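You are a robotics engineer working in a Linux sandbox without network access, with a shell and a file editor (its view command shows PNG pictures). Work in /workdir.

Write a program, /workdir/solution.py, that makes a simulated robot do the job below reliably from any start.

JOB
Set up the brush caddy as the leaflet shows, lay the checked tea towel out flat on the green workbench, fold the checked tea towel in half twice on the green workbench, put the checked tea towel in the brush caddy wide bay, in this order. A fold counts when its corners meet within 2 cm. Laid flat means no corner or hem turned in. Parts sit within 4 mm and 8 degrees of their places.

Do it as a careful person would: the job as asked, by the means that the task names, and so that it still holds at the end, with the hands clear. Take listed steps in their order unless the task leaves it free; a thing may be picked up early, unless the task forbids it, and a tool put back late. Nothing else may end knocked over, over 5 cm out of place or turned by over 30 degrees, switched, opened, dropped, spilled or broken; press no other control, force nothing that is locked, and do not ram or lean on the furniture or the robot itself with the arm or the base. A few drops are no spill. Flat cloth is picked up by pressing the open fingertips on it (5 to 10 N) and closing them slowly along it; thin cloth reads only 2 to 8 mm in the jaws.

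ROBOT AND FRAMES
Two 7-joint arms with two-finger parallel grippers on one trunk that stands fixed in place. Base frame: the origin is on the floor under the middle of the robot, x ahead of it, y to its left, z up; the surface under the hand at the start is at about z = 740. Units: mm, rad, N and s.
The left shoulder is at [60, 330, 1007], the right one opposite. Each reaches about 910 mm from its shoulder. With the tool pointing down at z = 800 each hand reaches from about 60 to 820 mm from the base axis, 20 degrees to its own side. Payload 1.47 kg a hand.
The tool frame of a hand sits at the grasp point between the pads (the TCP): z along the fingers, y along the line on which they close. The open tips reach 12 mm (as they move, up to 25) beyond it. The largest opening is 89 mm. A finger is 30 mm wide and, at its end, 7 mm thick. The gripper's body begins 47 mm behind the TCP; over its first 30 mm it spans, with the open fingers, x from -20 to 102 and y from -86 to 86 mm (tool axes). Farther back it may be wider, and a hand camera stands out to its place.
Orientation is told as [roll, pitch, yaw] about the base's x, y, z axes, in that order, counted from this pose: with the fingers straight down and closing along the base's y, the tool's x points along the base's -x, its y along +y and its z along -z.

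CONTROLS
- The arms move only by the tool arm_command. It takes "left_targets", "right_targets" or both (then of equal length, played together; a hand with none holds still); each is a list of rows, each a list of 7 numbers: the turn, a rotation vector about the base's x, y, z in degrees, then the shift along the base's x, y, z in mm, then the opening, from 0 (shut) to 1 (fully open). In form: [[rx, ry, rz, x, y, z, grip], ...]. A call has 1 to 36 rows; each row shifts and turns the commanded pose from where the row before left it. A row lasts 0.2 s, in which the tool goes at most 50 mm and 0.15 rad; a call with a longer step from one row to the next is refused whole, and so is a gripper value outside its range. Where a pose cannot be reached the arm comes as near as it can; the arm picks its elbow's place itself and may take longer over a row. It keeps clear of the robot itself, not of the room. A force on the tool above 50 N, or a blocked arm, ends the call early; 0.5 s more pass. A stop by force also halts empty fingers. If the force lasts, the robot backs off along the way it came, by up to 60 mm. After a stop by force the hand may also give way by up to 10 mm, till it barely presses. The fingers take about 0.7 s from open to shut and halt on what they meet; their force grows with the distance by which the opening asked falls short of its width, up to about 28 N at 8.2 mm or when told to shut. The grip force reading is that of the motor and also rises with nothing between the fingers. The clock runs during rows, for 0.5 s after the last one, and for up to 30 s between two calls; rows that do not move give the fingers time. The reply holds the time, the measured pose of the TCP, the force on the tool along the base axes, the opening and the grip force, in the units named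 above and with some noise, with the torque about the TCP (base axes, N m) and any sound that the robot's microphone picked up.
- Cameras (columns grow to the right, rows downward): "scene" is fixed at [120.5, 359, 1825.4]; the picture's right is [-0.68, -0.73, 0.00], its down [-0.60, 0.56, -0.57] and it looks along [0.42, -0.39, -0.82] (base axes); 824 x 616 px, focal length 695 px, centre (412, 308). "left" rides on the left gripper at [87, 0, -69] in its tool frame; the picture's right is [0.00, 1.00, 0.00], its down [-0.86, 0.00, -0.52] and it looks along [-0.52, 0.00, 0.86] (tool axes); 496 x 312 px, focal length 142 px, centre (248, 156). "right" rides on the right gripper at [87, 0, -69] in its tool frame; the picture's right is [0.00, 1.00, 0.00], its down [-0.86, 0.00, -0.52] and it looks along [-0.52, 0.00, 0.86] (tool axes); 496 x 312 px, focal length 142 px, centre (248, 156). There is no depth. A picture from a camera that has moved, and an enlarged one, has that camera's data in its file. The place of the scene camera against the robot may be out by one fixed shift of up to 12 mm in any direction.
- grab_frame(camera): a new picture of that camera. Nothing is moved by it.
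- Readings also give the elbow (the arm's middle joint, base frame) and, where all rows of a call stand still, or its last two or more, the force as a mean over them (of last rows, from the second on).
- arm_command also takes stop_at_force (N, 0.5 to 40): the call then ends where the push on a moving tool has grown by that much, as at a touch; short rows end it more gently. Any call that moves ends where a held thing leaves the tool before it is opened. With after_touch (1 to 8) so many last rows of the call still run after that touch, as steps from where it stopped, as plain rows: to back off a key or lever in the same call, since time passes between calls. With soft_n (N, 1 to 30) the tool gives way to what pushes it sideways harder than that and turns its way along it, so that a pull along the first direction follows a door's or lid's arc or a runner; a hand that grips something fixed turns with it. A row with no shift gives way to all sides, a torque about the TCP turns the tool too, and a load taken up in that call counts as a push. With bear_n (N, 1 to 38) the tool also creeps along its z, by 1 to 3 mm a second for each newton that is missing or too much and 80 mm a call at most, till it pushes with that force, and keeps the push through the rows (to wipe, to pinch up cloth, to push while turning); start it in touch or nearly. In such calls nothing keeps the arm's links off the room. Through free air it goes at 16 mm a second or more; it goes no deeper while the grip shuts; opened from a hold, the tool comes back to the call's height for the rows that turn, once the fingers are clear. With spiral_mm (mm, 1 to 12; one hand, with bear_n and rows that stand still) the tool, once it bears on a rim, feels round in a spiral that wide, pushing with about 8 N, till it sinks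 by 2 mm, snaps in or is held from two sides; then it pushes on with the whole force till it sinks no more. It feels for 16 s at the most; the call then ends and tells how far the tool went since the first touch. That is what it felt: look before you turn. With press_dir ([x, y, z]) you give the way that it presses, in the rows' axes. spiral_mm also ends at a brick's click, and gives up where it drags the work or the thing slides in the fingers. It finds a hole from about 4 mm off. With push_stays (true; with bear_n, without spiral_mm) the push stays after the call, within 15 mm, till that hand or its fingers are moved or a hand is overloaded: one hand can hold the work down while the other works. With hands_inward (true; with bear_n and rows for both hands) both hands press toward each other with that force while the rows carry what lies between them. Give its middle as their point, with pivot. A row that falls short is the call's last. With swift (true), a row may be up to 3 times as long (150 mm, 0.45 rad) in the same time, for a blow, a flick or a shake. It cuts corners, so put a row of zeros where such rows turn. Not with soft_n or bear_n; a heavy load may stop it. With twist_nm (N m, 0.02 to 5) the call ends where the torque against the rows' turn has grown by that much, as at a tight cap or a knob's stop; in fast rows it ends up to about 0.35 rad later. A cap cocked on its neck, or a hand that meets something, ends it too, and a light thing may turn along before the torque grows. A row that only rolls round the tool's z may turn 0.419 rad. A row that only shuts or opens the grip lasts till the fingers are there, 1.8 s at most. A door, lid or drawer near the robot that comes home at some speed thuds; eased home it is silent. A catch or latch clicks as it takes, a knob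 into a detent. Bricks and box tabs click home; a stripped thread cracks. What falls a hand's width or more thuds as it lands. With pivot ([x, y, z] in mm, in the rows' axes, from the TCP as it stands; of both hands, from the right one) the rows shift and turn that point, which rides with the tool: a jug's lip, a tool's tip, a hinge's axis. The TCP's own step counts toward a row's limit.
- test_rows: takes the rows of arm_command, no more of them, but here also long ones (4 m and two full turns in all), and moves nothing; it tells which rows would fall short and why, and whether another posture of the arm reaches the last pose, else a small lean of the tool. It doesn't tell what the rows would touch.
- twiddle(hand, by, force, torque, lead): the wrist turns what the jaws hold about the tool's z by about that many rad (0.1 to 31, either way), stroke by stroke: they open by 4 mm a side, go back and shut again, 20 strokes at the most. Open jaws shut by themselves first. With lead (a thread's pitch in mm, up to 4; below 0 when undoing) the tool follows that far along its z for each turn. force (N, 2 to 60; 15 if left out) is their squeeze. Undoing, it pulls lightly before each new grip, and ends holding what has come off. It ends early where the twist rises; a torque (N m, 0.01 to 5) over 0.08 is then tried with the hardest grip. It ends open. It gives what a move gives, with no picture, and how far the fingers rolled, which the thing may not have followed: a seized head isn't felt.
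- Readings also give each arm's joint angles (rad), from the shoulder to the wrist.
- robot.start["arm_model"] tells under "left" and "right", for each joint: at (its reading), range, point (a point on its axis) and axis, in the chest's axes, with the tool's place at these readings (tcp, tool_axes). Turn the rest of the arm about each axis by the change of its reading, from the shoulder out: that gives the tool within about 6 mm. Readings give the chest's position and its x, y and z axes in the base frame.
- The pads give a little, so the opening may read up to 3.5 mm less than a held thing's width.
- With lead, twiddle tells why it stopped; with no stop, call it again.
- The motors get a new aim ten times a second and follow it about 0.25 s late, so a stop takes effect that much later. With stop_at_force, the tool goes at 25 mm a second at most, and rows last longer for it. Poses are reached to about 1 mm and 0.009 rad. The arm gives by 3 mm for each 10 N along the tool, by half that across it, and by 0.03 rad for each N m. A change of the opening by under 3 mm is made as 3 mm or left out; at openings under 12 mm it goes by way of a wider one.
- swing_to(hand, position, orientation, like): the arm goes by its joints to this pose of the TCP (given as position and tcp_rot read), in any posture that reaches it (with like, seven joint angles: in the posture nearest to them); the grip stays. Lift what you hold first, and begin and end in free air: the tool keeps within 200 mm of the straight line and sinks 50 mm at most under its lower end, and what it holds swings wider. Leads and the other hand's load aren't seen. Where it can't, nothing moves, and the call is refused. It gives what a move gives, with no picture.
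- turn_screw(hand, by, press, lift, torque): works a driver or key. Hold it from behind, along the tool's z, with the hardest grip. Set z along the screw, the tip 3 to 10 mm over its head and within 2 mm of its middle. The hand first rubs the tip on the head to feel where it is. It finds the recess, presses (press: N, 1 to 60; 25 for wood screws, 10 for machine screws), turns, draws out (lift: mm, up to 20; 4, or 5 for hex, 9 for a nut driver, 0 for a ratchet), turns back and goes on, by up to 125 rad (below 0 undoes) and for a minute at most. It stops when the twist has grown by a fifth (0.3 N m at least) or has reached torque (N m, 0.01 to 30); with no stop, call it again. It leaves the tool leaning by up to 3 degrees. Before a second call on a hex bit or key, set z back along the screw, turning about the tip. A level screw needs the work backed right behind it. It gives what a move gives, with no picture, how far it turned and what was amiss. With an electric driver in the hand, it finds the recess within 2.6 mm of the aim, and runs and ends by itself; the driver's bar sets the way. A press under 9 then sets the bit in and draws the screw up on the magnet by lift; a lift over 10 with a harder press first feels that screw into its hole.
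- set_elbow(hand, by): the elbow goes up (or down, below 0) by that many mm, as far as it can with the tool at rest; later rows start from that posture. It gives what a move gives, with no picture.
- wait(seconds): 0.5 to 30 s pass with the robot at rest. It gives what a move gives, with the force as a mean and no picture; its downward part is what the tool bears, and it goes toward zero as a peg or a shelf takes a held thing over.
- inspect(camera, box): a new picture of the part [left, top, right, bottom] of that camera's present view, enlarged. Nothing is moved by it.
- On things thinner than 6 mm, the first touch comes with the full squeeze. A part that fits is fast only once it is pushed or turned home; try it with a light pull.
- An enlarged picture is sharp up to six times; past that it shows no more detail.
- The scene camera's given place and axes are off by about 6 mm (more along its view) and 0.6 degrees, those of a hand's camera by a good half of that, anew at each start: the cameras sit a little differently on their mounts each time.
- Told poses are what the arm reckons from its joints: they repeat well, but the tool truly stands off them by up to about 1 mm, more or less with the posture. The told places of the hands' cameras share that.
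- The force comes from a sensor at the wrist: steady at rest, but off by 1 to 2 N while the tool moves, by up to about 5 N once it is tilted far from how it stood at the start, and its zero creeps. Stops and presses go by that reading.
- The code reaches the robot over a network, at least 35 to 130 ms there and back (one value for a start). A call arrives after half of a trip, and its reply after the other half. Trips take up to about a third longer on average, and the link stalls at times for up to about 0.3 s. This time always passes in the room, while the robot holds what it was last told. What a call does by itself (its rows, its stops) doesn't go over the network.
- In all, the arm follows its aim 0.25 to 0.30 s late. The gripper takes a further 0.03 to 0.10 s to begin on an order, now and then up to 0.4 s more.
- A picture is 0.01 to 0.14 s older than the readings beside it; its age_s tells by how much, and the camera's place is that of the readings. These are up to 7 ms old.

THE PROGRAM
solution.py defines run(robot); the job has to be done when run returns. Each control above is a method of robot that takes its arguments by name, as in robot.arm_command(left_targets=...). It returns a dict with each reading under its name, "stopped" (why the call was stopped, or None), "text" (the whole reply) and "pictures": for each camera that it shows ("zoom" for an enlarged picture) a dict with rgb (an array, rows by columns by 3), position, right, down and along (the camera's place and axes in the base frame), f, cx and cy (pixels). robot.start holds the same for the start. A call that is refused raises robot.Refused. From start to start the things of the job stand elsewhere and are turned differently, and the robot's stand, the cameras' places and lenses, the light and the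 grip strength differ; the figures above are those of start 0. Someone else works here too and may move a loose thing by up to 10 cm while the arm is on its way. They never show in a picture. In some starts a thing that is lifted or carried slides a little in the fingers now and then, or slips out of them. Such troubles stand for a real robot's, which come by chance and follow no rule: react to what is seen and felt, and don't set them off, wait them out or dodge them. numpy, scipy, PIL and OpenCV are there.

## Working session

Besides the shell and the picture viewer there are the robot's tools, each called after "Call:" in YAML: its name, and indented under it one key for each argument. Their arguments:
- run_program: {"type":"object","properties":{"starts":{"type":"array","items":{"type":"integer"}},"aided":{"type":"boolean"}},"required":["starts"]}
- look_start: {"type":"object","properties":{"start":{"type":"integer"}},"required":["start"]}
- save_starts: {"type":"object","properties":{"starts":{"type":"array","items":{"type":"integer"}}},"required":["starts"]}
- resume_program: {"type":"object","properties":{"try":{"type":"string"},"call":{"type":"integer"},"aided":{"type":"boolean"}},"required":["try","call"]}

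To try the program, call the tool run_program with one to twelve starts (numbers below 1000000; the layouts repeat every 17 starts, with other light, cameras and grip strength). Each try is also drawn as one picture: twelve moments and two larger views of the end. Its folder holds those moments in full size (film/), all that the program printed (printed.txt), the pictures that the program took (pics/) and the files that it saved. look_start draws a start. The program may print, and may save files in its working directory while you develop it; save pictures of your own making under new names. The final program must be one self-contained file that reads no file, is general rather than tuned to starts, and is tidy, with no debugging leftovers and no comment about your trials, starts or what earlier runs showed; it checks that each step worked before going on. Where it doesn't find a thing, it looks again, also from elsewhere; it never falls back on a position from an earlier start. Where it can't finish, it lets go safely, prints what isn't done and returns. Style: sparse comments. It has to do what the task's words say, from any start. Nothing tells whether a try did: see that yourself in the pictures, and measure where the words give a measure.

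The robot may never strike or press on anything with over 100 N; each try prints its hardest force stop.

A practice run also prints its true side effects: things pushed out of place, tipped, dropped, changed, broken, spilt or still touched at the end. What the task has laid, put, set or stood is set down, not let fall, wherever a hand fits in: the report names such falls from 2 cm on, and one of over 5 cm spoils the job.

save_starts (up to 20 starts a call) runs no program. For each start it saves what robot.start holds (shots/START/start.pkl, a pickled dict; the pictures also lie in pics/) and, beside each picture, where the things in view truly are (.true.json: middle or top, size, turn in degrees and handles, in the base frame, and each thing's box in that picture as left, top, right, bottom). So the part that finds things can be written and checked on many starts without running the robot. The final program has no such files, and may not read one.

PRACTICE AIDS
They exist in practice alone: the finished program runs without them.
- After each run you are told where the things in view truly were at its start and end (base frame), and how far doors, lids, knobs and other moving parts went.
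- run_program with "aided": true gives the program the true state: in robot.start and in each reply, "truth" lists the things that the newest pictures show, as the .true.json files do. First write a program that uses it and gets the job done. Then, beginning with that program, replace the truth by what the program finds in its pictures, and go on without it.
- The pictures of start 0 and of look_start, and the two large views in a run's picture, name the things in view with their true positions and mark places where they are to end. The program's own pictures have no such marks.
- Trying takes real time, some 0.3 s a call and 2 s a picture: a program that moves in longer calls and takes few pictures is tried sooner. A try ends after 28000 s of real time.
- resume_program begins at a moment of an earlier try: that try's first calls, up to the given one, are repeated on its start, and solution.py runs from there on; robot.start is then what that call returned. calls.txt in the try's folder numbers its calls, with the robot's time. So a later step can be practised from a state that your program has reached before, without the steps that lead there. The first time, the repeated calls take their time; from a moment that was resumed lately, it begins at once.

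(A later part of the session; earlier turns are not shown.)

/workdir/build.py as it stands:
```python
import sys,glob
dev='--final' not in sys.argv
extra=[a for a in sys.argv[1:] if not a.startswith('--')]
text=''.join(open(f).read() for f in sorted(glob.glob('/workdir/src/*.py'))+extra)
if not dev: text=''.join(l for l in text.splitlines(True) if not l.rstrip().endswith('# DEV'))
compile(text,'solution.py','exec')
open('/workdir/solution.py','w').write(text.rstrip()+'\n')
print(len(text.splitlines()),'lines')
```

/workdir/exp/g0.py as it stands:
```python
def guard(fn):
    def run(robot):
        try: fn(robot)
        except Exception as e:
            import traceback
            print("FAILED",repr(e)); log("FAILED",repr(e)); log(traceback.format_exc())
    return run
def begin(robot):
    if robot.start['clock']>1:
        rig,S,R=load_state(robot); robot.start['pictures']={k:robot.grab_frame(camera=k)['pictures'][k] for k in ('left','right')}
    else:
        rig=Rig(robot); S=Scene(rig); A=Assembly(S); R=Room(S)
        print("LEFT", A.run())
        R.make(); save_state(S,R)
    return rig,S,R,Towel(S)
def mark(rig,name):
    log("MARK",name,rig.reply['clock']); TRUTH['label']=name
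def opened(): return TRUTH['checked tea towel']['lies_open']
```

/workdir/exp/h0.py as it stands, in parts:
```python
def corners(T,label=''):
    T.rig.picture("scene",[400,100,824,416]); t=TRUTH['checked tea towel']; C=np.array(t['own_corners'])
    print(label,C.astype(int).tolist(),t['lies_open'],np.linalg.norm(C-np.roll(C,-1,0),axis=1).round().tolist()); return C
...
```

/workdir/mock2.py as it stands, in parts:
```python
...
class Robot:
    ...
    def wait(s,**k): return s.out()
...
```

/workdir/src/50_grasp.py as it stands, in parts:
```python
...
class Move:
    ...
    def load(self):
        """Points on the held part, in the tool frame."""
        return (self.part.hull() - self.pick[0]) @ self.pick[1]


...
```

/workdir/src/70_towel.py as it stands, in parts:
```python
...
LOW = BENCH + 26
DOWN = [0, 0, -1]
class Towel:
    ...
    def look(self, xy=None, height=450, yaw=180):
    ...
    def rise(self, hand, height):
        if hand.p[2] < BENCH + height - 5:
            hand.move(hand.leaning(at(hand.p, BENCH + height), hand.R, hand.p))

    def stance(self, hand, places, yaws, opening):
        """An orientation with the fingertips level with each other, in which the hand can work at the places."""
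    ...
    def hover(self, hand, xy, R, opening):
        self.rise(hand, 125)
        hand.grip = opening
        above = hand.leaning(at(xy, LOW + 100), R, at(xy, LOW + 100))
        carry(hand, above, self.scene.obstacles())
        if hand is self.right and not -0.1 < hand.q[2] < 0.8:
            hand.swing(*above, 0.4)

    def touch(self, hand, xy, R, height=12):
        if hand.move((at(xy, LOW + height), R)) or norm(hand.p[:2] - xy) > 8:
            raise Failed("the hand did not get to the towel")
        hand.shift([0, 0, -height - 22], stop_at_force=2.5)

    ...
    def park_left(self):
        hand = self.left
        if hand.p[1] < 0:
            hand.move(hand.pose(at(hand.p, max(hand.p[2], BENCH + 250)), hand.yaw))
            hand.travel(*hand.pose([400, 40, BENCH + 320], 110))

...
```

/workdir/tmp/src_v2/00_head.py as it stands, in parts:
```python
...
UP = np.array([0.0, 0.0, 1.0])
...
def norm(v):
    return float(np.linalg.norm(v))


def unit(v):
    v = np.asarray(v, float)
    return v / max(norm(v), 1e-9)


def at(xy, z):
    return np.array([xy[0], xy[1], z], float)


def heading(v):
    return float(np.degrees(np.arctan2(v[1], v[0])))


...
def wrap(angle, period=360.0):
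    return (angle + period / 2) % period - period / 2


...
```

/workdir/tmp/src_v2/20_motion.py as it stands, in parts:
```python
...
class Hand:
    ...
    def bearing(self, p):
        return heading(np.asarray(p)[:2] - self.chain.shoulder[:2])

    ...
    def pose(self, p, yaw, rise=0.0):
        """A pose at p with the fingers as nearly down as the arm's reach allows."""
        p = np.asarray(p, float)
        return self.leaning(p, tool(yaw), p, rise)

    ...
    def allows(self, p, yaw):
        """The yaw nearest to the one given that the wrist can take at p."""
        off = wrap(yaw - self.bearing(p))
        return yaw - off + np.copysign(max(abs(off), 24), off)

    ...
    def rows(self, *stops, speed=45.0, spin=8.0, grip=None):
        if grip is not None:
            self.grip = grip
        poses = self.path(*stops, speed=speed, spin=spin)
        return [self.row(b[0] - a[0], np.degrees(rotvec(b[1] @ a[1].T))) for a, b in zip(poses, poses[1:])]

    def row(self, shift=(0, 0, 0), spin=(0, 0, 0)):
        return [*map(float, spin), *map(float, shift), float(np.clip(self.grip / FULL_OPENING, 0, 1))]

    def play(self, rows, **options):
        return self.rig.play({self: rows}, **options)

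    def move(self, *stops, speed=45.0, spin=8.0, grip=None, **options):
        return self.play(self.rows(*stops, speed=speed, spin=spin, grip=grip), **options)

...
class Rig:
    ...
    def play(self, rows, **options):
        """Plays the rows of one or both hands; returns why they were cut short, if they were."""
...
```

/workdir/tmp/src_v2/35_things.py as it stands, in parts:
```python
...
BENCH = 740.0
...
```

```bash
cd /workdir && cat src/55_assembly.py; cat exp/h0.py exp/h1.py; cat cl.sh seq.py tmp/pics.py; ls runs/056_start8 runs/056_start8/pics | head -80
```

```text
# ---------------------------------------------------------------- setting up the caddy

TRIES = 10
# The leaflet's steps: a part, the place of its foot in the caddy and how deep it goes in.
STEPS = ([(tube, (Caddy.PEGS, v, Caddy.FLOOR), 14) for tube, v in zip(TUBES, Caddy.ROW)]
         + [(brush, (Caddy.PEGS, v, Caddy.PEG_TOP), 61) for brush, v in zip(BRUSHES, Caddy.ROW)]
         + [(STICK, (Caddy.HOLES, v, Caddy.FLOOR), 20) for v in Caddy.ROW]
         + [(HANDLE, (Caddy.SLOT, 0, Caddy.FLOOR), 33)])


def shift_between(old, new):
    """The level motion (p, R) that takes a thing to where it is seen now."""
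    swing = new.yaw - old.yaw if isinstance(old, Flat) else 0 if old.upright else heading(new.axis) - heading(old.axis)
    R = turn(UP, swing)
    a, b = (thing.point([0, 0, 0]) if isinstance(thing, Flat) else thing.head if thing.upright else thing.centre
            for thing in (old, new))
    return at(b - R @ a, 0), R


def shifted(pose, motion):
    return motion[0] + motion[1] @ pose[0], motion[1] @ pose[1]


class Assembly:
    def __init__(self, scene):
        self.scene, self.hands = scene, list(scene.rig.hands.values())
        self.done = []
        self.load = None

    def seat(self, step):
        return step[0].standing(self.scene.caddy, step[1])

    def parts(self, but=None):
        return [self.seat(step) for step in self.done if step is not but] + [part for part in self.scene.loose if part is not but]

    def blocks(self, but=None):
        return self.scene.blocks(self.parts(but))

    def clear_view(self, view, thing, but):
        """The view less the other parts that stand in front of a thing."""
        distance = norm((thing.centre - view.eye)[:2])
        return view.without([part.hull() for part in self.parts(but) if 8 < norm((part.centre - thing.centre)[:2])
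                             and norm((part.centre - view.eye)[:2]) < distance + 10])

    def take_stock(self):
        scene = self.scene
        space = scene.survey()
        kinds = [step[0] for step in STEPS if step not in self.done]
        scene.loose = []
        for kind in dict.fromkeys(kinds):
            scene.loose += scene.find_parts(space, kind, kinds.count(kind), self.parts())
        return len(scene.loose) == len(kinds)

    def holds(self, hand, part):
        return part.width - 4.5 < hand.opening < part.width + 3

    def pick(self, move):
        """Grips a part where a close look shows it."""
        hand, part = self.scene.use(move.hand), move.part
        hand.grip = part.width + SPARE
        carry(hand, (move.pick[0] + HOVER * UP, move.pick[1]), self.blocks())
        TRUTH["tag"] = "pick"  # DEV
        view = self.clear_view(close_view(hand, part.hull()), part, part)
        if isinstance(part, Handle):
            seen, sure = part.fitted([view], 3.0, 1.0, 0.3)
        else:
            seen, sure = part.fitted([view], 7.0, 1.0, 0.3, (35 * (part.upright and part.length > 100), 0))
        log("PICK", part.name, sure, seen.centre - part.centre, seen.axis * 100, true_miss(seen))  # DEV
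        note(kind="pick", part=part, seen=seen)  # DEV
        if sure < 0.2:
            if not self.scene.is_doubted(part):
                self.scene.doubted.append(part.centre)
                raise Failed(f"the {part.name} is no longer there")
            seen = part
        p, R = shifted(move.pick, shift_between(part, seen))
        hand.move((p + 32 * UP, R))
        if hand.move(p, stop_at_force=4):
            hand.move(p + HOVER * UP)
            raise Failed(f"something is in the way of the {part.name}")
        hand.set_grip(max(part.width - 9, 0))
        if not self.holds(hand, part):
            self.let_go(hand, part)
            raise Failed(f"the fingers missed the {part.name}")
        self.load = move, (p, R)
        hand.move(p + HOVER * UP, speed=20)

    def let_go(self, hand, part):
        hand.set_grip(part.width + SPARE, 2)
        self.load = None
        hand.move(hand.p + HOVER * UP, speed=25)

    def put_back(self):
        move, (p, R) = self.load
        if self.holds(move.hand, move.part):
            carry(move.hand, (p + HOVER * UP, R), self.blocks(move.part), move.load())
            move.hand.move(p - 3 * UP, stop_at_force=8 if isinstance(move.part, Handle) else 3)
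        self.let_go(move.hand, move.part)

    def pass_rim(self, hand, p):
        """Eases the handle past the rim; where an end lands on it, tries again a little toward the other end."""
        along, rim = at(direction(self.scene.caddy.yaw + 90), 0), p[2] + Caddy.RIM - Caddy.FLOOR
        step, free = 0.0, hand.moment
        for attempt in range(1, 11):
            for depth in (3, 6, 9):
                landed = hand.move(at(hand.p, rim - depth), speed=1.5, stop_at_force=2.5) or norm(hand.moment - free) > 0.1
                log("MOMENT", depth, (hand.moment - free) * 100)  # DEV
                if landed:
                    break
            else:
                return
            on_jaws = hand.p[2] > rim + 7.5
            hand.shift(-0.8 * UP)
            pressed = hand.moment
            hand.shift(4 * UP)
            lever = np.cross(UP, pressed - hand.moment) @ along
            log("RIM", hand.p - p, pressed - hand.moment, lever)  # DEV
            if on_jaws:
                hand.shift(np.cross(UP, along) * 1.5 * attempt * (-1) ** attempt)
            else:
                step = -np.sign(lever) * (0.8 if lever * step > 0 else 1.4)
                hand.shift(step * along)

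    def foot_error(self, hand, rod, view):
        """How far the foot of a held rod, whose height is known, has swung aside in the fingers."""
        points, tangents, signs = rod.contours(view, (0, 0), rod)
        pads, closing = hand.p + 14 * hand.R[:, 2], hand.R[:, 1]

        def moved(points, x):
            return pads + (points - pads) @ turn(closing, x[0]).T + x[1] * closing + x[2] * np.cross(closing, UP) + x[3] * UP

        fits = [refine([view], lambda x, _: (moved(points, x), tangents, signs), [tilt, 0, 0, 0], [4, 2, 1.5, 0.7], (4, 3, 1.8, 1.2))
                for tilt in (0, -4, 4)]
        x, share = max(fits, key=lambda fit: fit[1] - 0.004 * abs(fit[0][0]))
        log("FOOT", x, share, moved(rod.foot, x) - rod.foot)  # DEV
        return at(moved(rod.foot, x) - rod.foot, 0) * (share > 0.5)

    def put(self, move, depth):
        hand, scene, held = move.hand, self.scene, move.part
        planned, slid = scene.caddy, 0.0
        carry(hand, (move.place[0] + (max(depth, 14) + SPARE + 4) * UP, move.place[1]), self.blocks(held), move.load())
        for attempt in range(5):
            if not self.holds(hand, held):
                raise Failed(f"the {held.name} slipped out")
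            TRUTH["tag"] = "put"  # DEV
            now = move.carried().moved(-slid * UP, np.eye(3))
            view = close_view(hand, move.goal.hull() * [1, 1, 0] + (BENCH + 25) * UP, 65)
            caddy, share = scene.caddy.fitted([view.without([part.hull() for part in self.parts(held) + [now]])], 3.0, 0.6, 0.3)
            log("PUT", held.name, share, caddy.xy - scene.caddy.xy, caddy.yaw - scene.caddy.yaw, true_miss(now))  # DEV
            note(kind="put", caddy=caddy, before=scene.caddy, nominal=now)  # DEV
            if share < 0.3:
                raise Failed("the caddy is no longer there")
            scene.caddy = caddy
            p, R = shifted(move.place, shift_between(planned, caddy))
            if attempt and isinstance(held, Rod):
                p -= self.foot_error(hand, now, view) + (0, 0, 2, -2, 0)[attempt] * np.cross(R[:, 1], UP)
            hand.move((at(p, min(hand.p[2], p[2] + depth + 10)), R))
            if isinstance(held, Handle):
                self.pass_rim(hand, p + slid * UP)
            if depth:
                hand.move(at(hand.p, p[2] + depth - 5), speed=2.5, stop_at_force=7) or hand.move(at(hand.p, p[2] - 6), stop_at_force=7)
            else:
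                hand.move(p - 6 * UP, stop_at_force=3)
            log("SHORT", hand.p - p)  # DEV
            if depth and hand.p[2] - p[2] > 5:
                stuck = hand.p[2] - p[2] > depth - (13 if isinstance(held, Handle) else 2)
                if not stuck or attempt == 4:
                    hand.play([hand.row()] * 4, bear_n=10, press_dir=[0, 0, -1], **({"spiral_mm": 4} if stuck else {}))
                    log("PRESS", hand.p - p)  # DEV
            short = hand.p[2] - p[2]
            if short < (max(depth - 4, 10) if isinstance(held, Rod) else 6):
                self.let_go(hand, held)
                return move.goal.moved(*shift_between(planned, caddy))
            if isinstance(held, Handle) and short < 20:
                hand.move(at(hand.p, p[2] + depth + 20), speed=15)
                break
            slid = float(np.clip(short - depth, 0, 12))
            hand.move(at(hand.p, p[2] + depth + slid + 6))
        raise Failed(f"the {held.name} does not go in")

    def is_home(self, hand, handle):
        """Presses on the handle's top, near each end, and feels whether it is down on the floor."""
        hand.grip = 0
        for _ in range(2):
            proud = []
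            for u in (32, -32):
                p = handle.point([u, 0, 90 + TIP])
                R = tool(handle.yaw + 180 * (abs(wrap(handle.yaw - hand.yaw)) > 90))
                p, R = hand.leaning(p, R, p - TIP * UP, 70)
                carry(hand, (p + 25 * UP, R), self.blocks())
                hand.move(p - 6 * UP, stop_at_force=6)
                proud.append(hand.p[2] - p[2])
                hand.move(p + 70 * UP)
            log("PROUD", np.array(proud))  # DEV
            if max(proud) < 4.5:
                return True
        return False

    def moves(self, part, step):
        """A way to its seat: straight there, or else by way of the bay, where it can be gripped anew."""
        caddy, blocks, seat, depth = self.scene.caddy, self.blocks(part), self.seat(step), step[2]
        direct = plan_move(self.hands, part, seat, depth, blocks)
        if direct or isinstance(part, Handle):
            return direct and (direct.cost, direct, depth)
        middle = caddy.point([Caddy.BAY, 0, Caddy.FLOOR])
        rests = [part.placed(middle + part.length / 2 * UP)]
        for yaw in (180, 270, 90, 225, 135) if not part.upright else ():
            axis = at(direction(caddy.yaw + yaw), 0)
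            rests.append(part.placed(middle + part.radius * UP - (70 - part.length / 2) * axis, axis))
        for rest in rests:
            first = plan_move(self.hands, part, rest, 0, blocks)
            second = first and plan_move(self.hands, rest, seat, depth, blocks)
            if second:
                return 10 + first.cost + second.cost, first, 0
        return None

    def seated(self, views, step):
        seat = self.seat(step)
        views = [self.clear_view(view, seat, step) for view in views]
        if isinstance(seat, Handle):
            seen, sure = seat.fitted(views, 2.0, 1.0, 4.0)
        else:
            seen, sure = seat.fitted(views, 3.0, 4.0, 4.0, (step[2] * (not seat.bore), 0))
        log("CHECK", seat.name, sure, seen.centre - seat.centre, seen.axis * 100, true_miss(seat))  # DEV
        note(kind="check", seat=seat, seen=seen)  # DEV
        return sure > 0.2 and norm(seen.centre - seat.centre) < 7 and abs(seen.centre[2] - seat.centre[2]) < 4

    def look_over(self, steps):
        """Keeps as done those of the steps whose parts are seen in their seats."""
        scene, views = self.scene, []
        hand, target = scene.use(scene.rig.right), scene.caddy.point([85, 0, 70])
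        TRUTH["tag"] = "over"  # DEV
        for ahead in (-60, 90):
            look_down(hand, target + at(direction(scene.caddy.yaw) * ahead, 0), 300, hand.bearing(target) + 180)
            views.append(close_view(hand, scene.caddy.point(grid([30, 155], [-100, 100], [8, 120])), 10))
        self.done = steps
        scene.caddy = scene.caddy.fitted([view.without([part.hull() for part in self.parts()]) for view in views], 4.0, 1.5, 0.5)[0]
        self.done = [step for step in steps if self.seated(views, step)]

    def do(self, step):
        scene = self.scene
        for _ in range(3):
            ways = [way for way in (self.moves(part, step) for part in scene.loose if part.name == step[0].name) if way]
            if not ways:
                raise Failed(f"no {step[0].name} is in sight and in reach")
            _, move, depth = min(ways, key=lambda way: way[0])
            log("MOVE", step[0].name, move.hand.side, move.cost, depth)  # DEV
            self.pick(move)
            rest = self.put(move, depth)
            scene.loose.remove(move.part)
            if isinstance(rest, Handle) and not self.is_home(move.hand, rest):
                raise Failed("the handle does not sit right")
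            if depth:
                self.done.append(step)
                TRUTH["tag"] = "check"  # DEV
                if not self.seated([close_view(move.hand, self.seat(step).hull())], step):
                    self.look_over(self.done)
                if step not in self.done:
                    raise Failed(f"the {step[0].name} does not sit right")
                return
            scene.loose.append(rest)
        raise Failed(f"the {step[0].name} cannot be brought to its place")

    def run(self):
        """Returns the names of the parts that are not in place."""
        tried = []
        for attempt in range(TRIES):
            try:
                if self.load:
                    self.put_back()
                if not self.take_stock():
                    if tried:
                        self.look_over(tried)
                    if not self.take_stock() and attempt < TRIES - 3:
                        raise Failed("not all parts are in sight")
                for step in STEPS:
                    if step not in self.done:
                        tried += [step] * (step not in tried)
                        self.do(step)
                self.look_over(self.done)
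                if len(self.done) == len(STEPS):
                    break
            except Failed as trouble:
                log("TROUBLE", trouble)  # DEV
                print(f"Looking again: {trouble}.")
        return [step[0].name for step in STEPS if step not in self.done]


def corners(T,label=''):
    T.rig.picture("scene",[400,100,824,416]); t=TRUTH['checked tea towel']; C=np.array(t['own_corners'])
    print(label,C.astype(int).tolist(),t['lies_open'],np.linalg.norm(C-np.roll(C,-1,0),axis=1).round().tolist()); return C
def scene_zoom(T,p,half=70):
    v=View(T.rig.robot.start['pictures']['scene']) if 'pictures' in T.rig.robot.start and 'scene' in T.rig.robot.start['pictures'] else T.rig.picture('scene')
    u=v.project(np.array(p,float)); return T.rig.picture('scene',[u[0]-half,u[1]-half*.75,u[0]+half,u[1]+half*.75])
def whip(T,hands,by,times,hold=1):
    T.rig.play({h:[h.row(np.array(by)/2/hold)]*hold+([h.row(-np.array(by)/hold)]*hold+[h.row(np.array(by)/hold)]*hold)*times+[h.row(-np.array(by)/2/hold)]*hold+[h.row()]*5 for h in hands},swift=True)
def peek(T,xy,h=200):
    hand=T.right; T.rise(hand,125); hand.grip=FULL_OPENING; hand.travel(*hand.leaning(*eye_at(at(xy+[0,0],BENCH+h),tool(180,-13)),at(xy,BENCH+h)))
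    zoom(hand,at(xy,BENCH)+grid([-40,40],[-50,50],0),5)
def sweep(T,tip,inward,start=60,by=80,force=4):
    hand=T.right; xy=tip+start*inward
    yaws=sorted((heading(inward)+s for s in (-90,90)),key=lambda yaw:abs(wrap(yaw-hand.bearing(xy)+180)))
    R=T.stance(hand,[xy,xy-by/2*inward],yaws,by); T.hover(hand,xy,R,0); T.touch(hand,xy,R,25)
    outward=-at(unit(R[:2,1]),0)*np.sign(R[:2,1]@inward); rows=[hand.row()]; n=int(by/8)
    for hand.grip in np.linspace(0,by,n+1)[1:]: rows.append(hand.row(by/n/2*outward))
    hand.play(rows+[hand.row()]*2,bear_n=force,press_dir=DOWN); hand.move(hand.p+60*UP)
def pat(T,xy,yaw,secs,force=8):
    hand=T.right; R=T.stance(hand,[xy],[yaw,yaw+180],0); T.hover(hand,xy,R,0); T.touch(hand,xy,R,30)
    hand.play([hand.row()]*3,bear_n=force,press_dir=DOWN,push_stays=True); T.rig.wait(secs); corners(T,'  pressed'); hand.move(hand.p+60*UP)
def sweep2(T,hinge,inward,start,end,secs,force=6):
    hand=T.right; xy=hinge+start*inward; by=start-end
    yaws=sorted((heading(inward)+s for s in (-90,90)),key=lambda yaw:abs(wrap(yaw-hand.bearing(xy)+180)))
    R=T.stance(hand,[xy,xy-by/2*inward],yaws,by); T.hover(hand,xy,R,0); T.touch(hand,xy,R,25)
    outward=-at(unit(R[:2,1]),0)*np.sign(R[:2,1]@inward); n=int(by/8); grips=np.linspace(0,by,n+1)[1:]
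    for part in np.array_split(grips,3):
        rows=[]
        for hand.grip in part: rows.append(hand.row(by/n/2*outward))
        hand.play(rows+[hand.row()],bear_n=force,press_dir=DOWN,push_stays=True); corners(T,'  at %d z%.1f open %.0f'%(hand.grip,hand.p[2],hand.opening))
    T.rig.wait(secs); corners(T,'  held'); zoom(hand,at(hinge,BENCH)+grid([-40,40],[-50,50],0),5); hand.move(hand.p+60*UP)
def watch(T,p):
    hand=T.left
    zoom(hand,np.array(p,float)+grid([-45,45],[-45,45],[-25,25]),5)
@guard
def run(robot):
    rig,S,R,T=begin(robot); hand=T.right
    C=corners(T,'start'); inward=unit(C[1,:2]-C[3,:2]); hinge=C[3,:2]-21*inward
    T.left.travel(*T.left.leaning(at([S.front-10,-330],BENCH+70),tool(-125,25),at([S.front-10,-330],BENCH+70)))
    T.pinch(hand,hinge+38*inward,heading(-inward),inward); corners(T,'pinched'); watch(T,at(hinge,BENCH))
    e=np.array([S.front+17,-520])
    hand.move((at(e+[25,0],LOW+15),tool(180)),at(e,LOW+3),speed=15); corners(T,'edge'); watch(T,at(e-[25,0],BENCH))
    for k in range(3):
        hand.shift([15,0,0],speed=8); corners(T,'drag'); watch(T,at(e-[15,0],BENCH))
    hand.shift([20,0,0],speed=10); T.release(hand,smooth=True); C=corners(T,'released'); T.park_left(); peek(T,C[3,:2]); T.look()
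#!/bin/bash
# cl.sh RUN START : condensed cloth log
awk '/^SITE/{p=1} p' /workdir/runs/$1_start$2/log.txt | grep -v '^   \.' | grep -E "${3:-.}" | sed -e 's/\.0\b//g' -e 's/, /,/g' | cut -c1-${4:-130}
import sys,glob,cv2,numpy as np
"""seq.py run 'start:from-to ...' size"""
rows=[]; S=int(sys.argv[3]) if len(sys.argv)>3 else 330
for spec in sys.argv[2].split():
    s,r=spec.split(':'); a,b=map(int,r.split('-')); ims=[]
    for k in range(a,b+1):
        im=cv2.imread(f'runs/{sys.argv[1]}_start{s}/top{k:02d}.png')
        if im is None: continue
        im=im[-450:,:450]; c=np.zeros((450,450,3),np.uint8); c[-im.shape[0]:,:im.shape[1]]=im; ims.append(cv2.resize(c,(S,S),interpolation=cv2.INTER_AREA))
    if not ims: continue
    cv2.putText(ims[0],s+':'+str(a),(2,16),0,.6,(255,255,255),2); rows.append(ims)
N=max(map(len,rows))
cv2.imwrite('tmp/m.png',np.vstack([np.hstack(r+[r[0]*0]*(N-len(r))) for r in rows]))
import sys,glob,cv2,numpy as np
"""pics.py dir pattern-indices(a-b or list) height cols"""
fs=[f for f in sorted(glob.glob('runs/'+sys.argv[1]+'/pics/*.png')) if '/000_' not in f]
idx=[]
for t in sys.argv[2].split(','):
    if ':' in t: idx+=list(range(len(fs)))[slice(*[int(x) if x else None for x in t.split(':')])]
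    else: idx.append(int(t))
h=int(sys.argv[3]); cols=int(sys.argv[4]); ims=[]
for i in idx:
    im=cv2.imread(fs[i]); im=cv2.resize(im,(int(h*1.5),int(h*1.5*im.shape[0]/im.shape[1])),interpolation=cv2.INTER_AREA)[:int(h*1.13)]
    im=np.pad(im,((0,int(h*1.13)-im.shape[0]),(0,0),(0,0))); cv2.putText(im,str(i),(2,18),0,.7,(0,255,255),2); ims.append(im)
ims+=[ims[0]*0]*(-len(ims)%cols)
cv2.imwrite('tmp/m.png',np.vstack([np.hstack(ims[k:k+cols]) for k in range(0,len(ims),cols)])); print(len(fs))
runs/056_start8:
calls.txt
film
film.png
log.txt
pics
plan01.json
plan01.png
printed.txt
solution.py
top01.png
views.pkl

runs/056_start8/pics:
446_left.json
446_left.png
447_right.json
447_right.png
448_zoom.json
448_zoom.png
461_zoom.json
461_zoom.png
462_zoom.json
462_zoom.png
464_zoom.json
464_zoom.png
465_zoom.json
465_zoom.png
468_zoom.json
468_zoom.png
469_zoom.json
469_zoom.png
471_zoom.json
471_zoom.png
472_zoom.json
472_zoom.png
474_zoom.json
474_zoom.png
475_zoom.json
475_zoom.png
480_zoom.json
480_zoom.png
484_zoom.json
484_zoom.png
487_zoom.json
487_zoom.png
488_zoom.json
488_zoom.png
489_zoom.json
489_zoom.png
490_zoom.json
490_zoom.png
```

```bash
cd /workdir && python3 tmp/pics.py 056_start8 4,6,8,10,12,14,15,16 300 4 && cat runs/056_start8/printed.txt
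```

```text
19
start [[578, -568, 741], [599, -273, 741], [292, -243, 741], [292, -517, 741]] 0.98 [296.0, 308.0, 274.0, 291.0]
pinched [[550, -580, 741], [591, -285, 741], [274, -268, 741], [280, -521, 745]] 0.9 [298.0, 317.0, 253.0, 276.0]
edge [[500, -617, 741], [569, -327, 741], [257, -284, 741], [238, -518, 740]] 0.88 [298.0, 315.0, 235.0, 280.0]
drag [[500, -617, 741], [569, -327, 741], [255, -286, 741], [249, -516, 741]] 0.88 [298.0, 317.0, 230.0, 271.0]
drag [[500, -617, 741], [569, -327, 741], [254, -290, 741], [264, -516, 741]] 0.85 [298.0, 317.0, 226.0, 257.0]
drag [[501, -617, 741], [569, -327, 741], [254, -296, 741], [280, -517, 741]] 0.82 [298.0, 317.0, 223.0, 243.0]
released [[501, -617, 741], [569, -327, 741], [253, -305, 741], [307, -532, 741]] 0.79 [298.0, 317.0, 233.0, 212.0]
```

View /workdir/tmp/m.png

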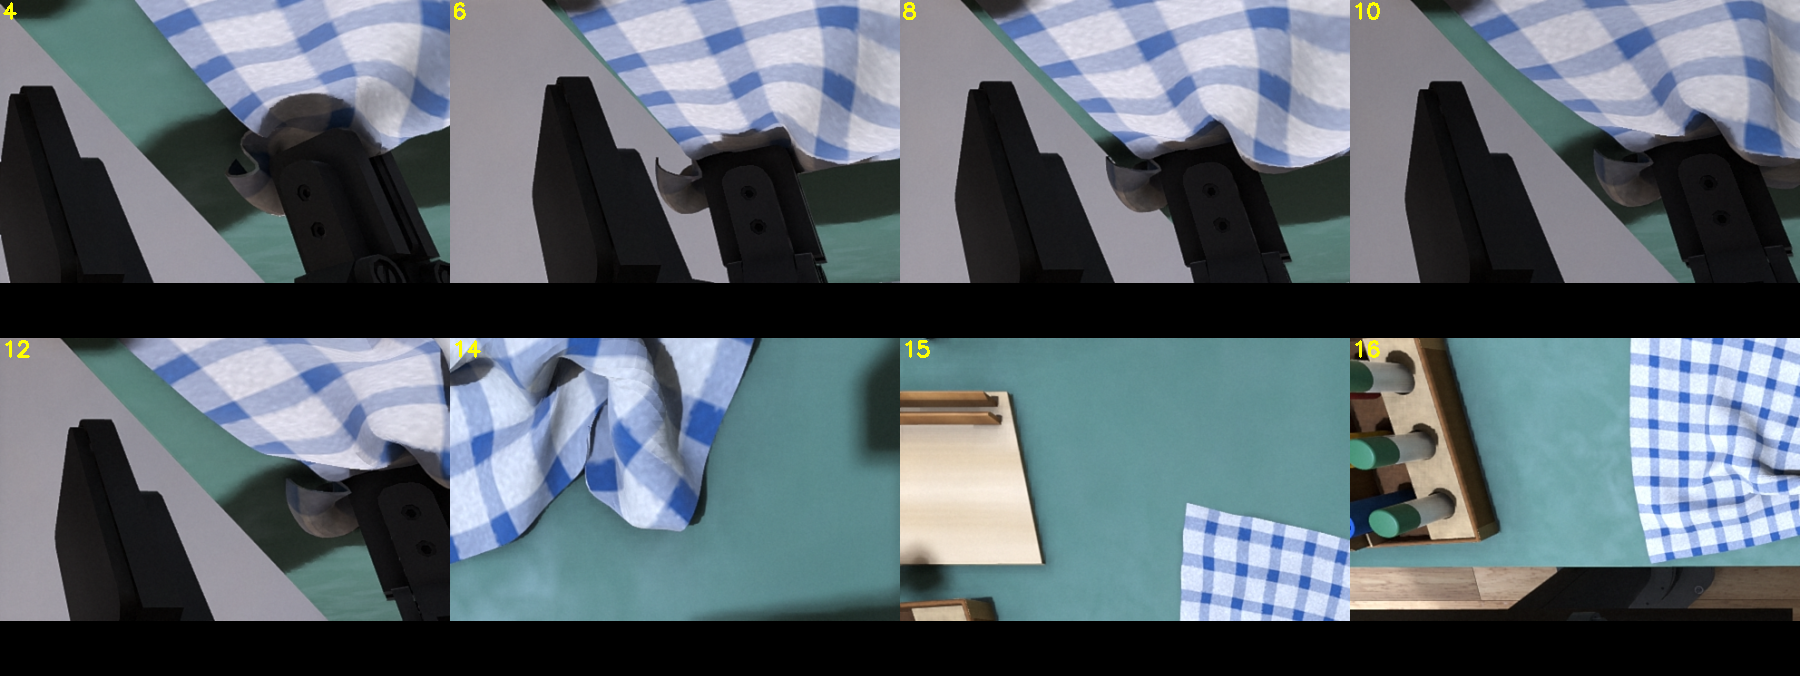

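```bash
cd /workdir && for s in $(ls -d runs/049_start* | sed 's/.*start//' | sort -n); do echo -n "$s: "; python3 - <<E
import json,glob
print(' '.join('%d%s'%(i+1,(json.load(open(f))['label'] or '-')[:5]) for i,f in enumerate(sorted(glob.glob('runs/049_start$s/plan*.json')))))
E
done
```

```text
0: 1- 2kite 3tri 4first 5sfar 6fold1 7fold2 8resto
1: 1- 2kite 3kite 4tri 5first 6sfar 7fold1 8fold2 9resto
2: 1- 2kite 3tri 4first 5sfar 6fold1 7fold2 8resto
3: 1- 2kite 3kite 4tri 5first 6kite 7tri 8first 9sfar 10snear 11flap 12sfar
4: 1- 2kite 3tri 4first 5sfar 6snear 7kite 8tri 9first 10sfar 11snear
6: 1- 2kite 3tri 4first 5sfar 6snear 7away 8sfar 9snear 10sfar 11fold1 12fold2 13resto
7: 1- 2kite 3kite 4tri 5first 6sfar 7snear 8kite 9tri 10first 11sfar
8: 1- 2kite 3tri 4first 5sfar 6snear 7away 8sfar 9snear 10away 11sfar
10: 1- 2kite 3tri 4first 5sfar 6snear 7kite 8tri 9tri 10kite 11tri 12first
12: 1- 2kite 3tri 4first 5sfar 6fold1 7fold2 8resto
13: 1- 2kite 3tri 4first 5sfar 6fold1 7fold2 8resto
15: 1- 2kite 3kite 4kite 5tri 6first 7kite 8kite 9tri 10first 11sfar 12snear
```

```bash
cd /workdir && python3 seq.py 049 "3:2-8 4:2-9 7:3-10 10:2-9 15:4-11" 250
```

```text
(no output)
```

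View /workdir/tmp/m.png

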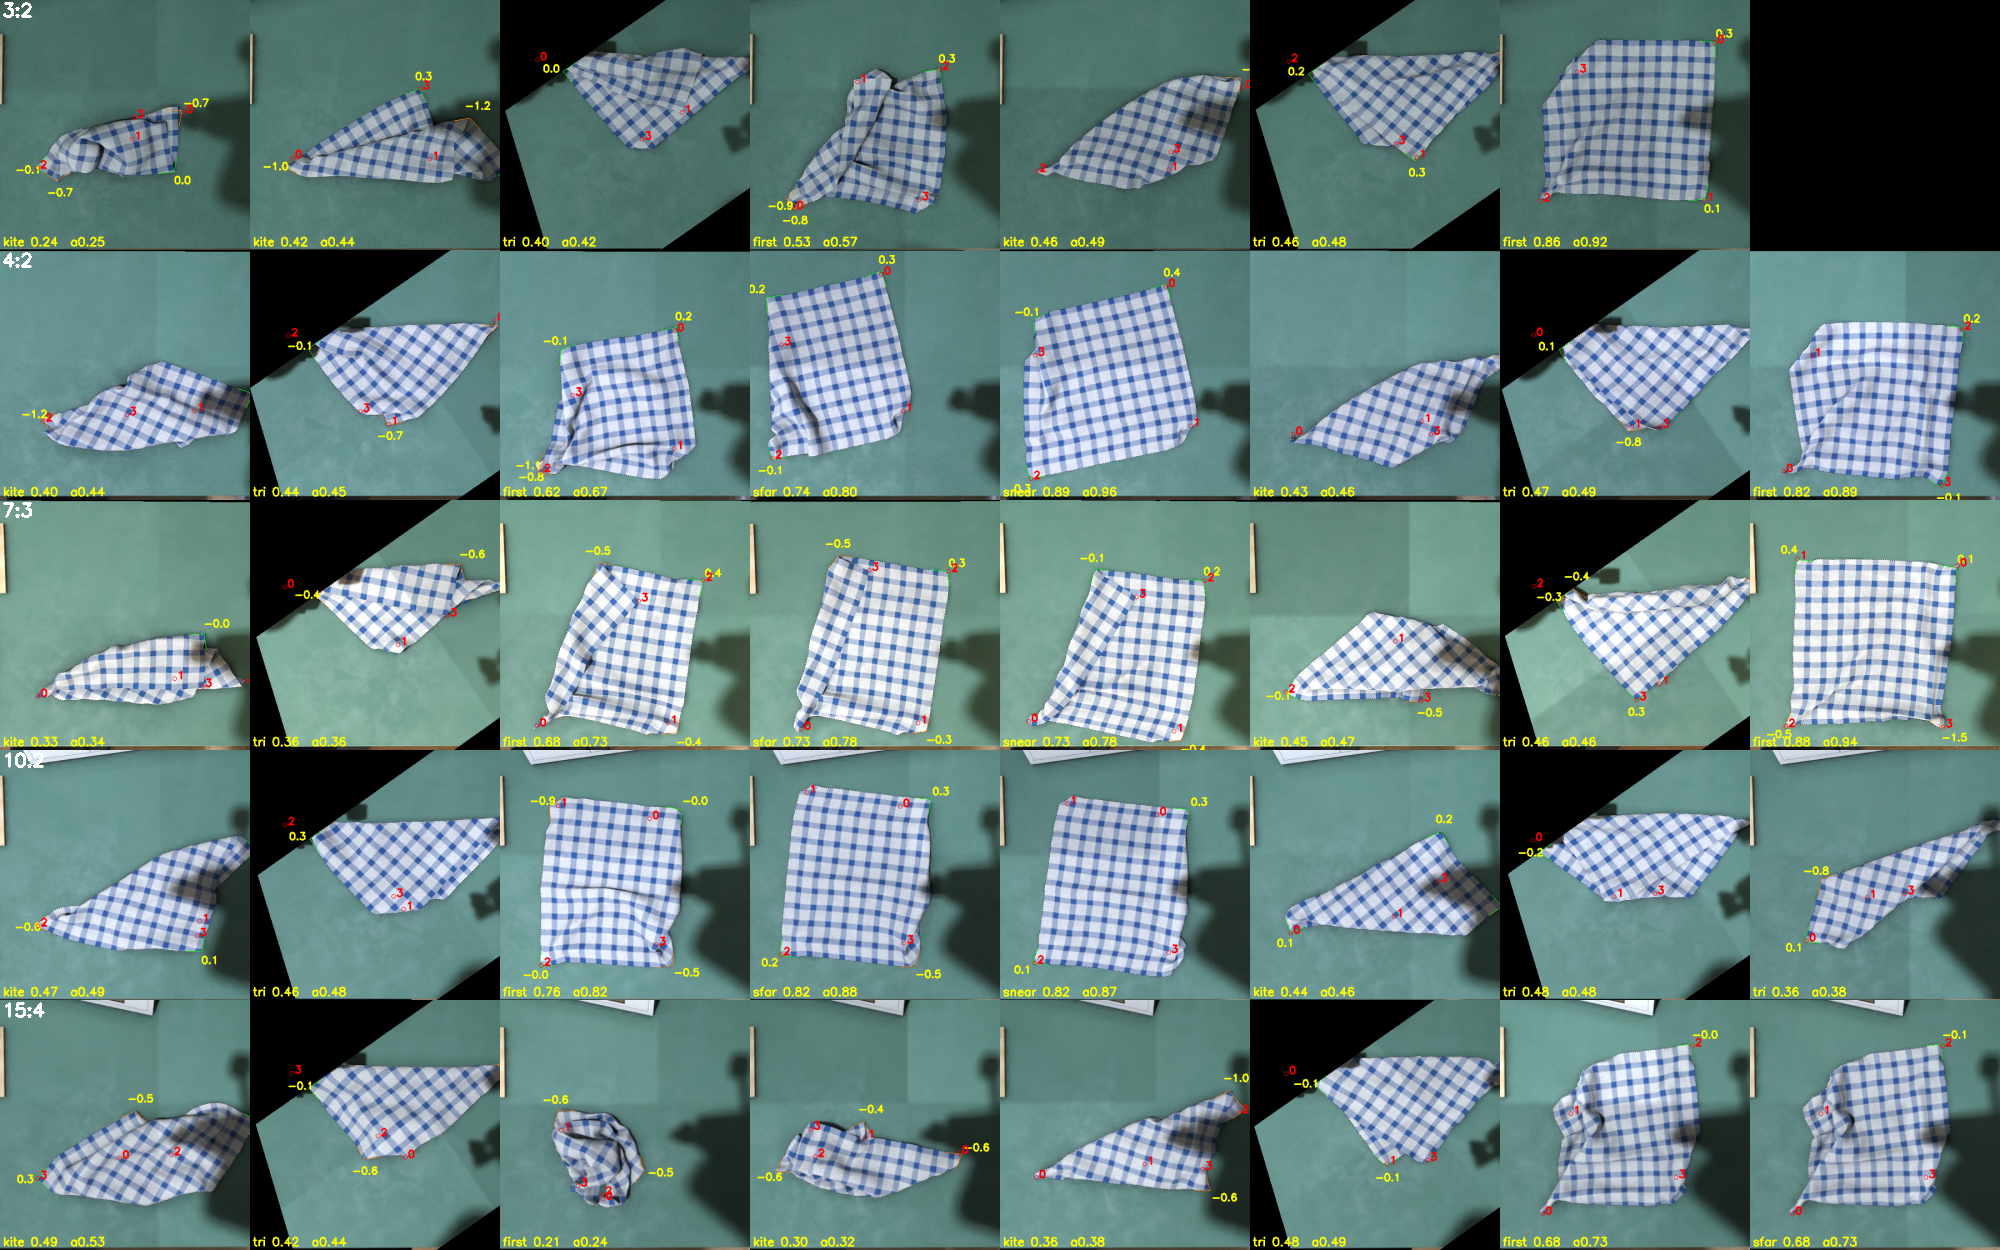

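```bash
cd /workdir && ls runs/054_start8 runs/055_start8; tail -5 runs/054_start8/calls.txt | cut -c1-200; grep -n "^ *48[5-9]" runs/054_start8/calls.txt | cut -c1-200; cat runs/054_start8/printed.txt runs/055_start8/printed.txt; tail -22 runs/055_start8/solution.py; python3 - <<E
import cv2,numpy as np,glob
fs=sorted(glob.glob('runs/054_start8/top*.png'))+sorted(glob.glob('runs/055_start8/top*.png')); print(fs)
cv2.imwrite('tmp/m.png',np.hstack([cv2.imread(f) for f in fs]))
E
```

```text
runs/054_start8:
calls.txt
film
film.png
log.txt
pics
plan01.json
plan01.png
plan02.json
plan02.png
plan03.json
plan03.png
printed.txt
solution.py
top01.png
top02.png
top03.png
views.pkl

runs/055_start8:
calls.txt
film
film.png
log.txt
pics
printed.txt
solution.py
views.pkl
484 736.5 s arm_command
485 736.5 s inspect
486 736.6 s inspect
487 736.6 s inspect
488 736.7 s inspect
485:485 736.5 s inspect
486:486 736.6 s inspect
487:487 736.6 s inspect
488:488 736.7 s inspect
flat [[578, -568, 741], [599, -273, 741], [292, -243, 741], [292, -517, 741]] 0.98 [296.0, 308.0, 274.0, 291.0]
hang [[407, -538, 1047], [415, -254, 1042], [411, -233, 792], [415, -505, 805]] 0.07 [284.0, 251.0, 272.0, 244.0]
flipped [[321, -532, 742], [310, -243, 748], [561, -224, 745], [546, -497, 750]] 0.89 [289.0, 252.0, 273.0, 228.0]
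swept [[323, -546, 742], [323, -256, 748], [577, -241, 745], [573, -525, 761]] 0.91 [290.0, 254.0, 284.0, 252.0]
later [[323, -546, 742], [323, -256, 748], [577, -241, 745], [573, -525, 761]] 0.91 [290.0, 254.0, 284.0, 252.0]
  pressed [[323, -546, 742], [323, -256, 748], [577, -241, 745], [573, -525, 749]] 0.91 [290.0, 254.0, 284.0, 251.0]
patted 0.5 [[323, -546, 742], [323, -256, 748], [577, -241, 745], [569, -521, 758]] 0.91 [290.0, 254.0, 280.0, 248.0]
 later [[323, -546, 742], [323, -256, 748], [577, -241, 745], [569, -521, 758]] 0.91 [290.0, 254.0, 280.0, 248.0]
  pressed [[323, -546, 742], [323, -256, 748], [577, -241, 745], [570, -522, 749]] 0.91 [290.0, 254.0, 281.0, 248.0]
patted 8 [[323, -546, 742], [323, -256, 748], [577, -241, 745], [569, -520, 756]] 0.91 [290.0, 254.0, 279.0, 248.0]
 later [[323, -546, 742], [323, -256, 748], [577, -241, 745], [569, -520, 756]] 0.91 [290.0, 254.0, 279.0, 248.0]
start [[323, -546, 742], [323, -256, 748], [577, -241, 745], [569, -520, 756]] 0.91 [290.0, 254.0, 279.0, 248.0]
  at 18 z766.8 open 18 [[329, -550, 742], [332, -262, 748], [588, -250, 744], [576, -529, 756]] 0.93 [288.0, 256.0, 280.0, 248.0]
  at 36 z765.9 open 36 [[337, -556, 742], [341, -267, 748], [597, -258, 744], [583, -538, 756]] 0.92 [289.0, 256.0, 281.0, 247.0]
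  at 54 z763.8 open 54 [[342, -562, 742], [348, -273, 748], [603, -264, 744], [595, -552, 758]] 0.91 [289.0, 255.0, 288.0, 254.0]
  held [[342, -562, 742], [348, -273, 748], [603, -264, 744], [595, -552, 758]] 0.91 [289.0, 255.0, 288.0, 254.0]
swept [[342, -562, 742], [348, -273, 748], [603, -264, 744], [589, -543, 758]] 0.91 [289.0, 255.0, 280.0, 248.0]
later [[342, -562, 742], [348, -273, 748], [603, -264, 744], [589, -543, 758]] 0.91 [289.0, 255.0, 280.0, 248.0]
    R=T.stance(hand,[xy,xy-by/2*inward],yaws,by); T.hover(hand,xy,R,0); T.touch(hand,xy,R,25)
    outward=-at(unit(R[:2,1]),0)*np.sign(R[:2,1]@inward); rows=[hand.row()]; n=int(by/8)
    for hand.grip in np.linspace(0,by,n+1)[1:]: rows.append(hand.row(by/n/2*outward))
    hand.play(rows+[hand.row()]*2,bear_n=force,press_dir=DOWN); hand.move(hand.p+60*UP)
def pat(T,xy,yaw,secs,force=8):
    hand=T.right; R=T.stance(hand,[xy],[yaw,yaw+180],0); T.hover(hand,xy,R,0); T.touch(hand,xy,R,30)
    hand.play([hand.row()]*3,bear_n=force,press_dir=DOWN,push_stays=True); T.rig.wait(secs); corners(T,'  pressed'); hand.move(hand.p+60*UP)
def sweep2(T,hinge,inward,start,end,secs,force=6):
    hand=T.right; xy=hinge+start*inward; by=start-end
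    yaws=sorted((heading(inward)+s for s in (-90,90)),key=lambda yaw:abs(wrap(yaw-hand.bearing(xy)+180)))
    R=T.stance(hand,[xy,xy-by/2*inward],yaws,by); T.hover(hand,xy,R,0); T.touch(hand,xy,R,25)
    outward=-at(unit(R[:2,1]),0)*np.sign(R[:2,1]@inward); n=int(by/8); grips=np.linspace(0,by,n+1)[1:]
    for part in np.array_split(grips,3):
        rows=[]
        for hand.grip in part: rows.append(hand.row(by/n/2*outward))
        hand.play(rows+[hand.row()],bear_n=force,press_dir=DOWN,push_stays=True); corners(T,'  at %d z%.1f open %.0f'%(hand.grip,hand.p[2],hand.opening))
    T.rig.wait(secs); corners(T,'  held'); zoom(hand,at(hinge,BENCH)+grid([-40,40],[-50,50],0),5); hand.move(hand.p+60*UP)
@guard
def run(robot):
    rig,S,R,T=begin(robot)
    C=corners(T,'start'); inward=unit(C[1,:2]-C[3,:2]); hinge=C[3,:2]-13*inward
    sweep2(T,hinge,inward,40,-14,6); C=corners(T,'swept'); rig.wait(3); corners(T,'later'); peek(T,C[3,:2])
['runs/054_start8/top01.png', 'runs/054_start8/top02.png', 'runs/054_start8/top03.png']
```

View /workdir/tmp/m.png

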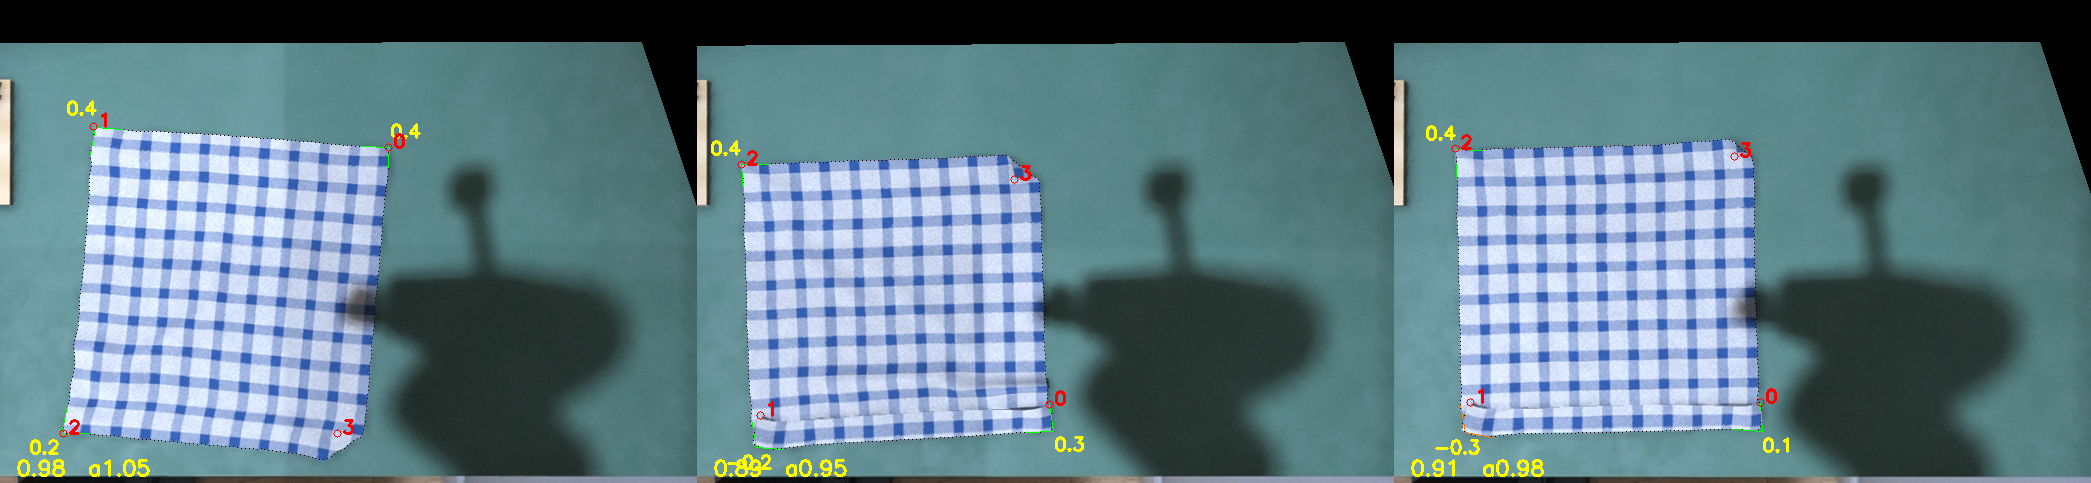

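```bash
cd /workdir && cat > exp/h1.py <<'E'
def iron(T,holder,hand,hold,start,end,force=3):
    way=unit(end-start)
    ys=lambda h,p:sorted((heading(way)+s for s in (-90,90)),key=lambda yaw:abs(wrap(yaw-h.bearing(p)+180)))
    T.rise(hand,125)
    R=T.stance(holder,[hold],[holder.bearing(hold)+180*0+(125 if holder is T.left else -125)],0) if 0 else None
    p,R=holder.pose(at(hold,LOW),heading(way)+0 if abs(wrap(heading(way)-holder.bearing(hold)))>30 else holder.allows(hold,heading(way)))
    T.hover(holder,hold,R,0); T.touch(holder,hold,R,25); holder.play([holder.row()]*3,bear_n=12,press_dir=DOWN,push_stays=True)
    R=T.stance(hand,[start,end],ys(hand,start),0); T.hover(hand,start,R,0); T.touch(hand,start,R,25)
    n=int(norm(end-start)/8); rows=[hand.row(at(end-start,0)/n)]*n
    for part in (rows[:n//2],rows[n//2:n*3//4],rows[n*3//4:]):
        hand.play(part,bear_n=force,press_dir=DOWN,push_stays=True); corners(T,'  at %s F%s'%(hand.p.round(),hand.force))
    hand.move(hand.p+100*UP); holder.move(holder.p+100*UP)
@guard
def run(robot):
    rig,S,R,T=begin(robot); L,H=T.left,T.right
    C=corners(T,'start')[:,:2]; out=unit(C[3]-C[1]); tip=C[3]+22*out
    iron(T,L,H,tip-210*out,tip-75*out,tip+5*out); corners(T,'ironed'); rig.wait(3); C=corners(T,'later')[:,:2]
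    L.move(L.pose(at(L.p+[0,60,0],BENCH+160),L.yaw))
    out=unit(np.array([-1,-0.5])); tip=C[0]-[58,0]
    iron(T,L,H,tip-230*out,tip-95*out+[0,10],tip+[0,10]); corners(T,'ironed'); rig.wait(3); C=corners(T,'later')[:,:2]
    T.park_left(); T.look()
E
python3 build.py exp/g0.py exp/h0.py exp/h1.py
```

```text
2243 lines
```

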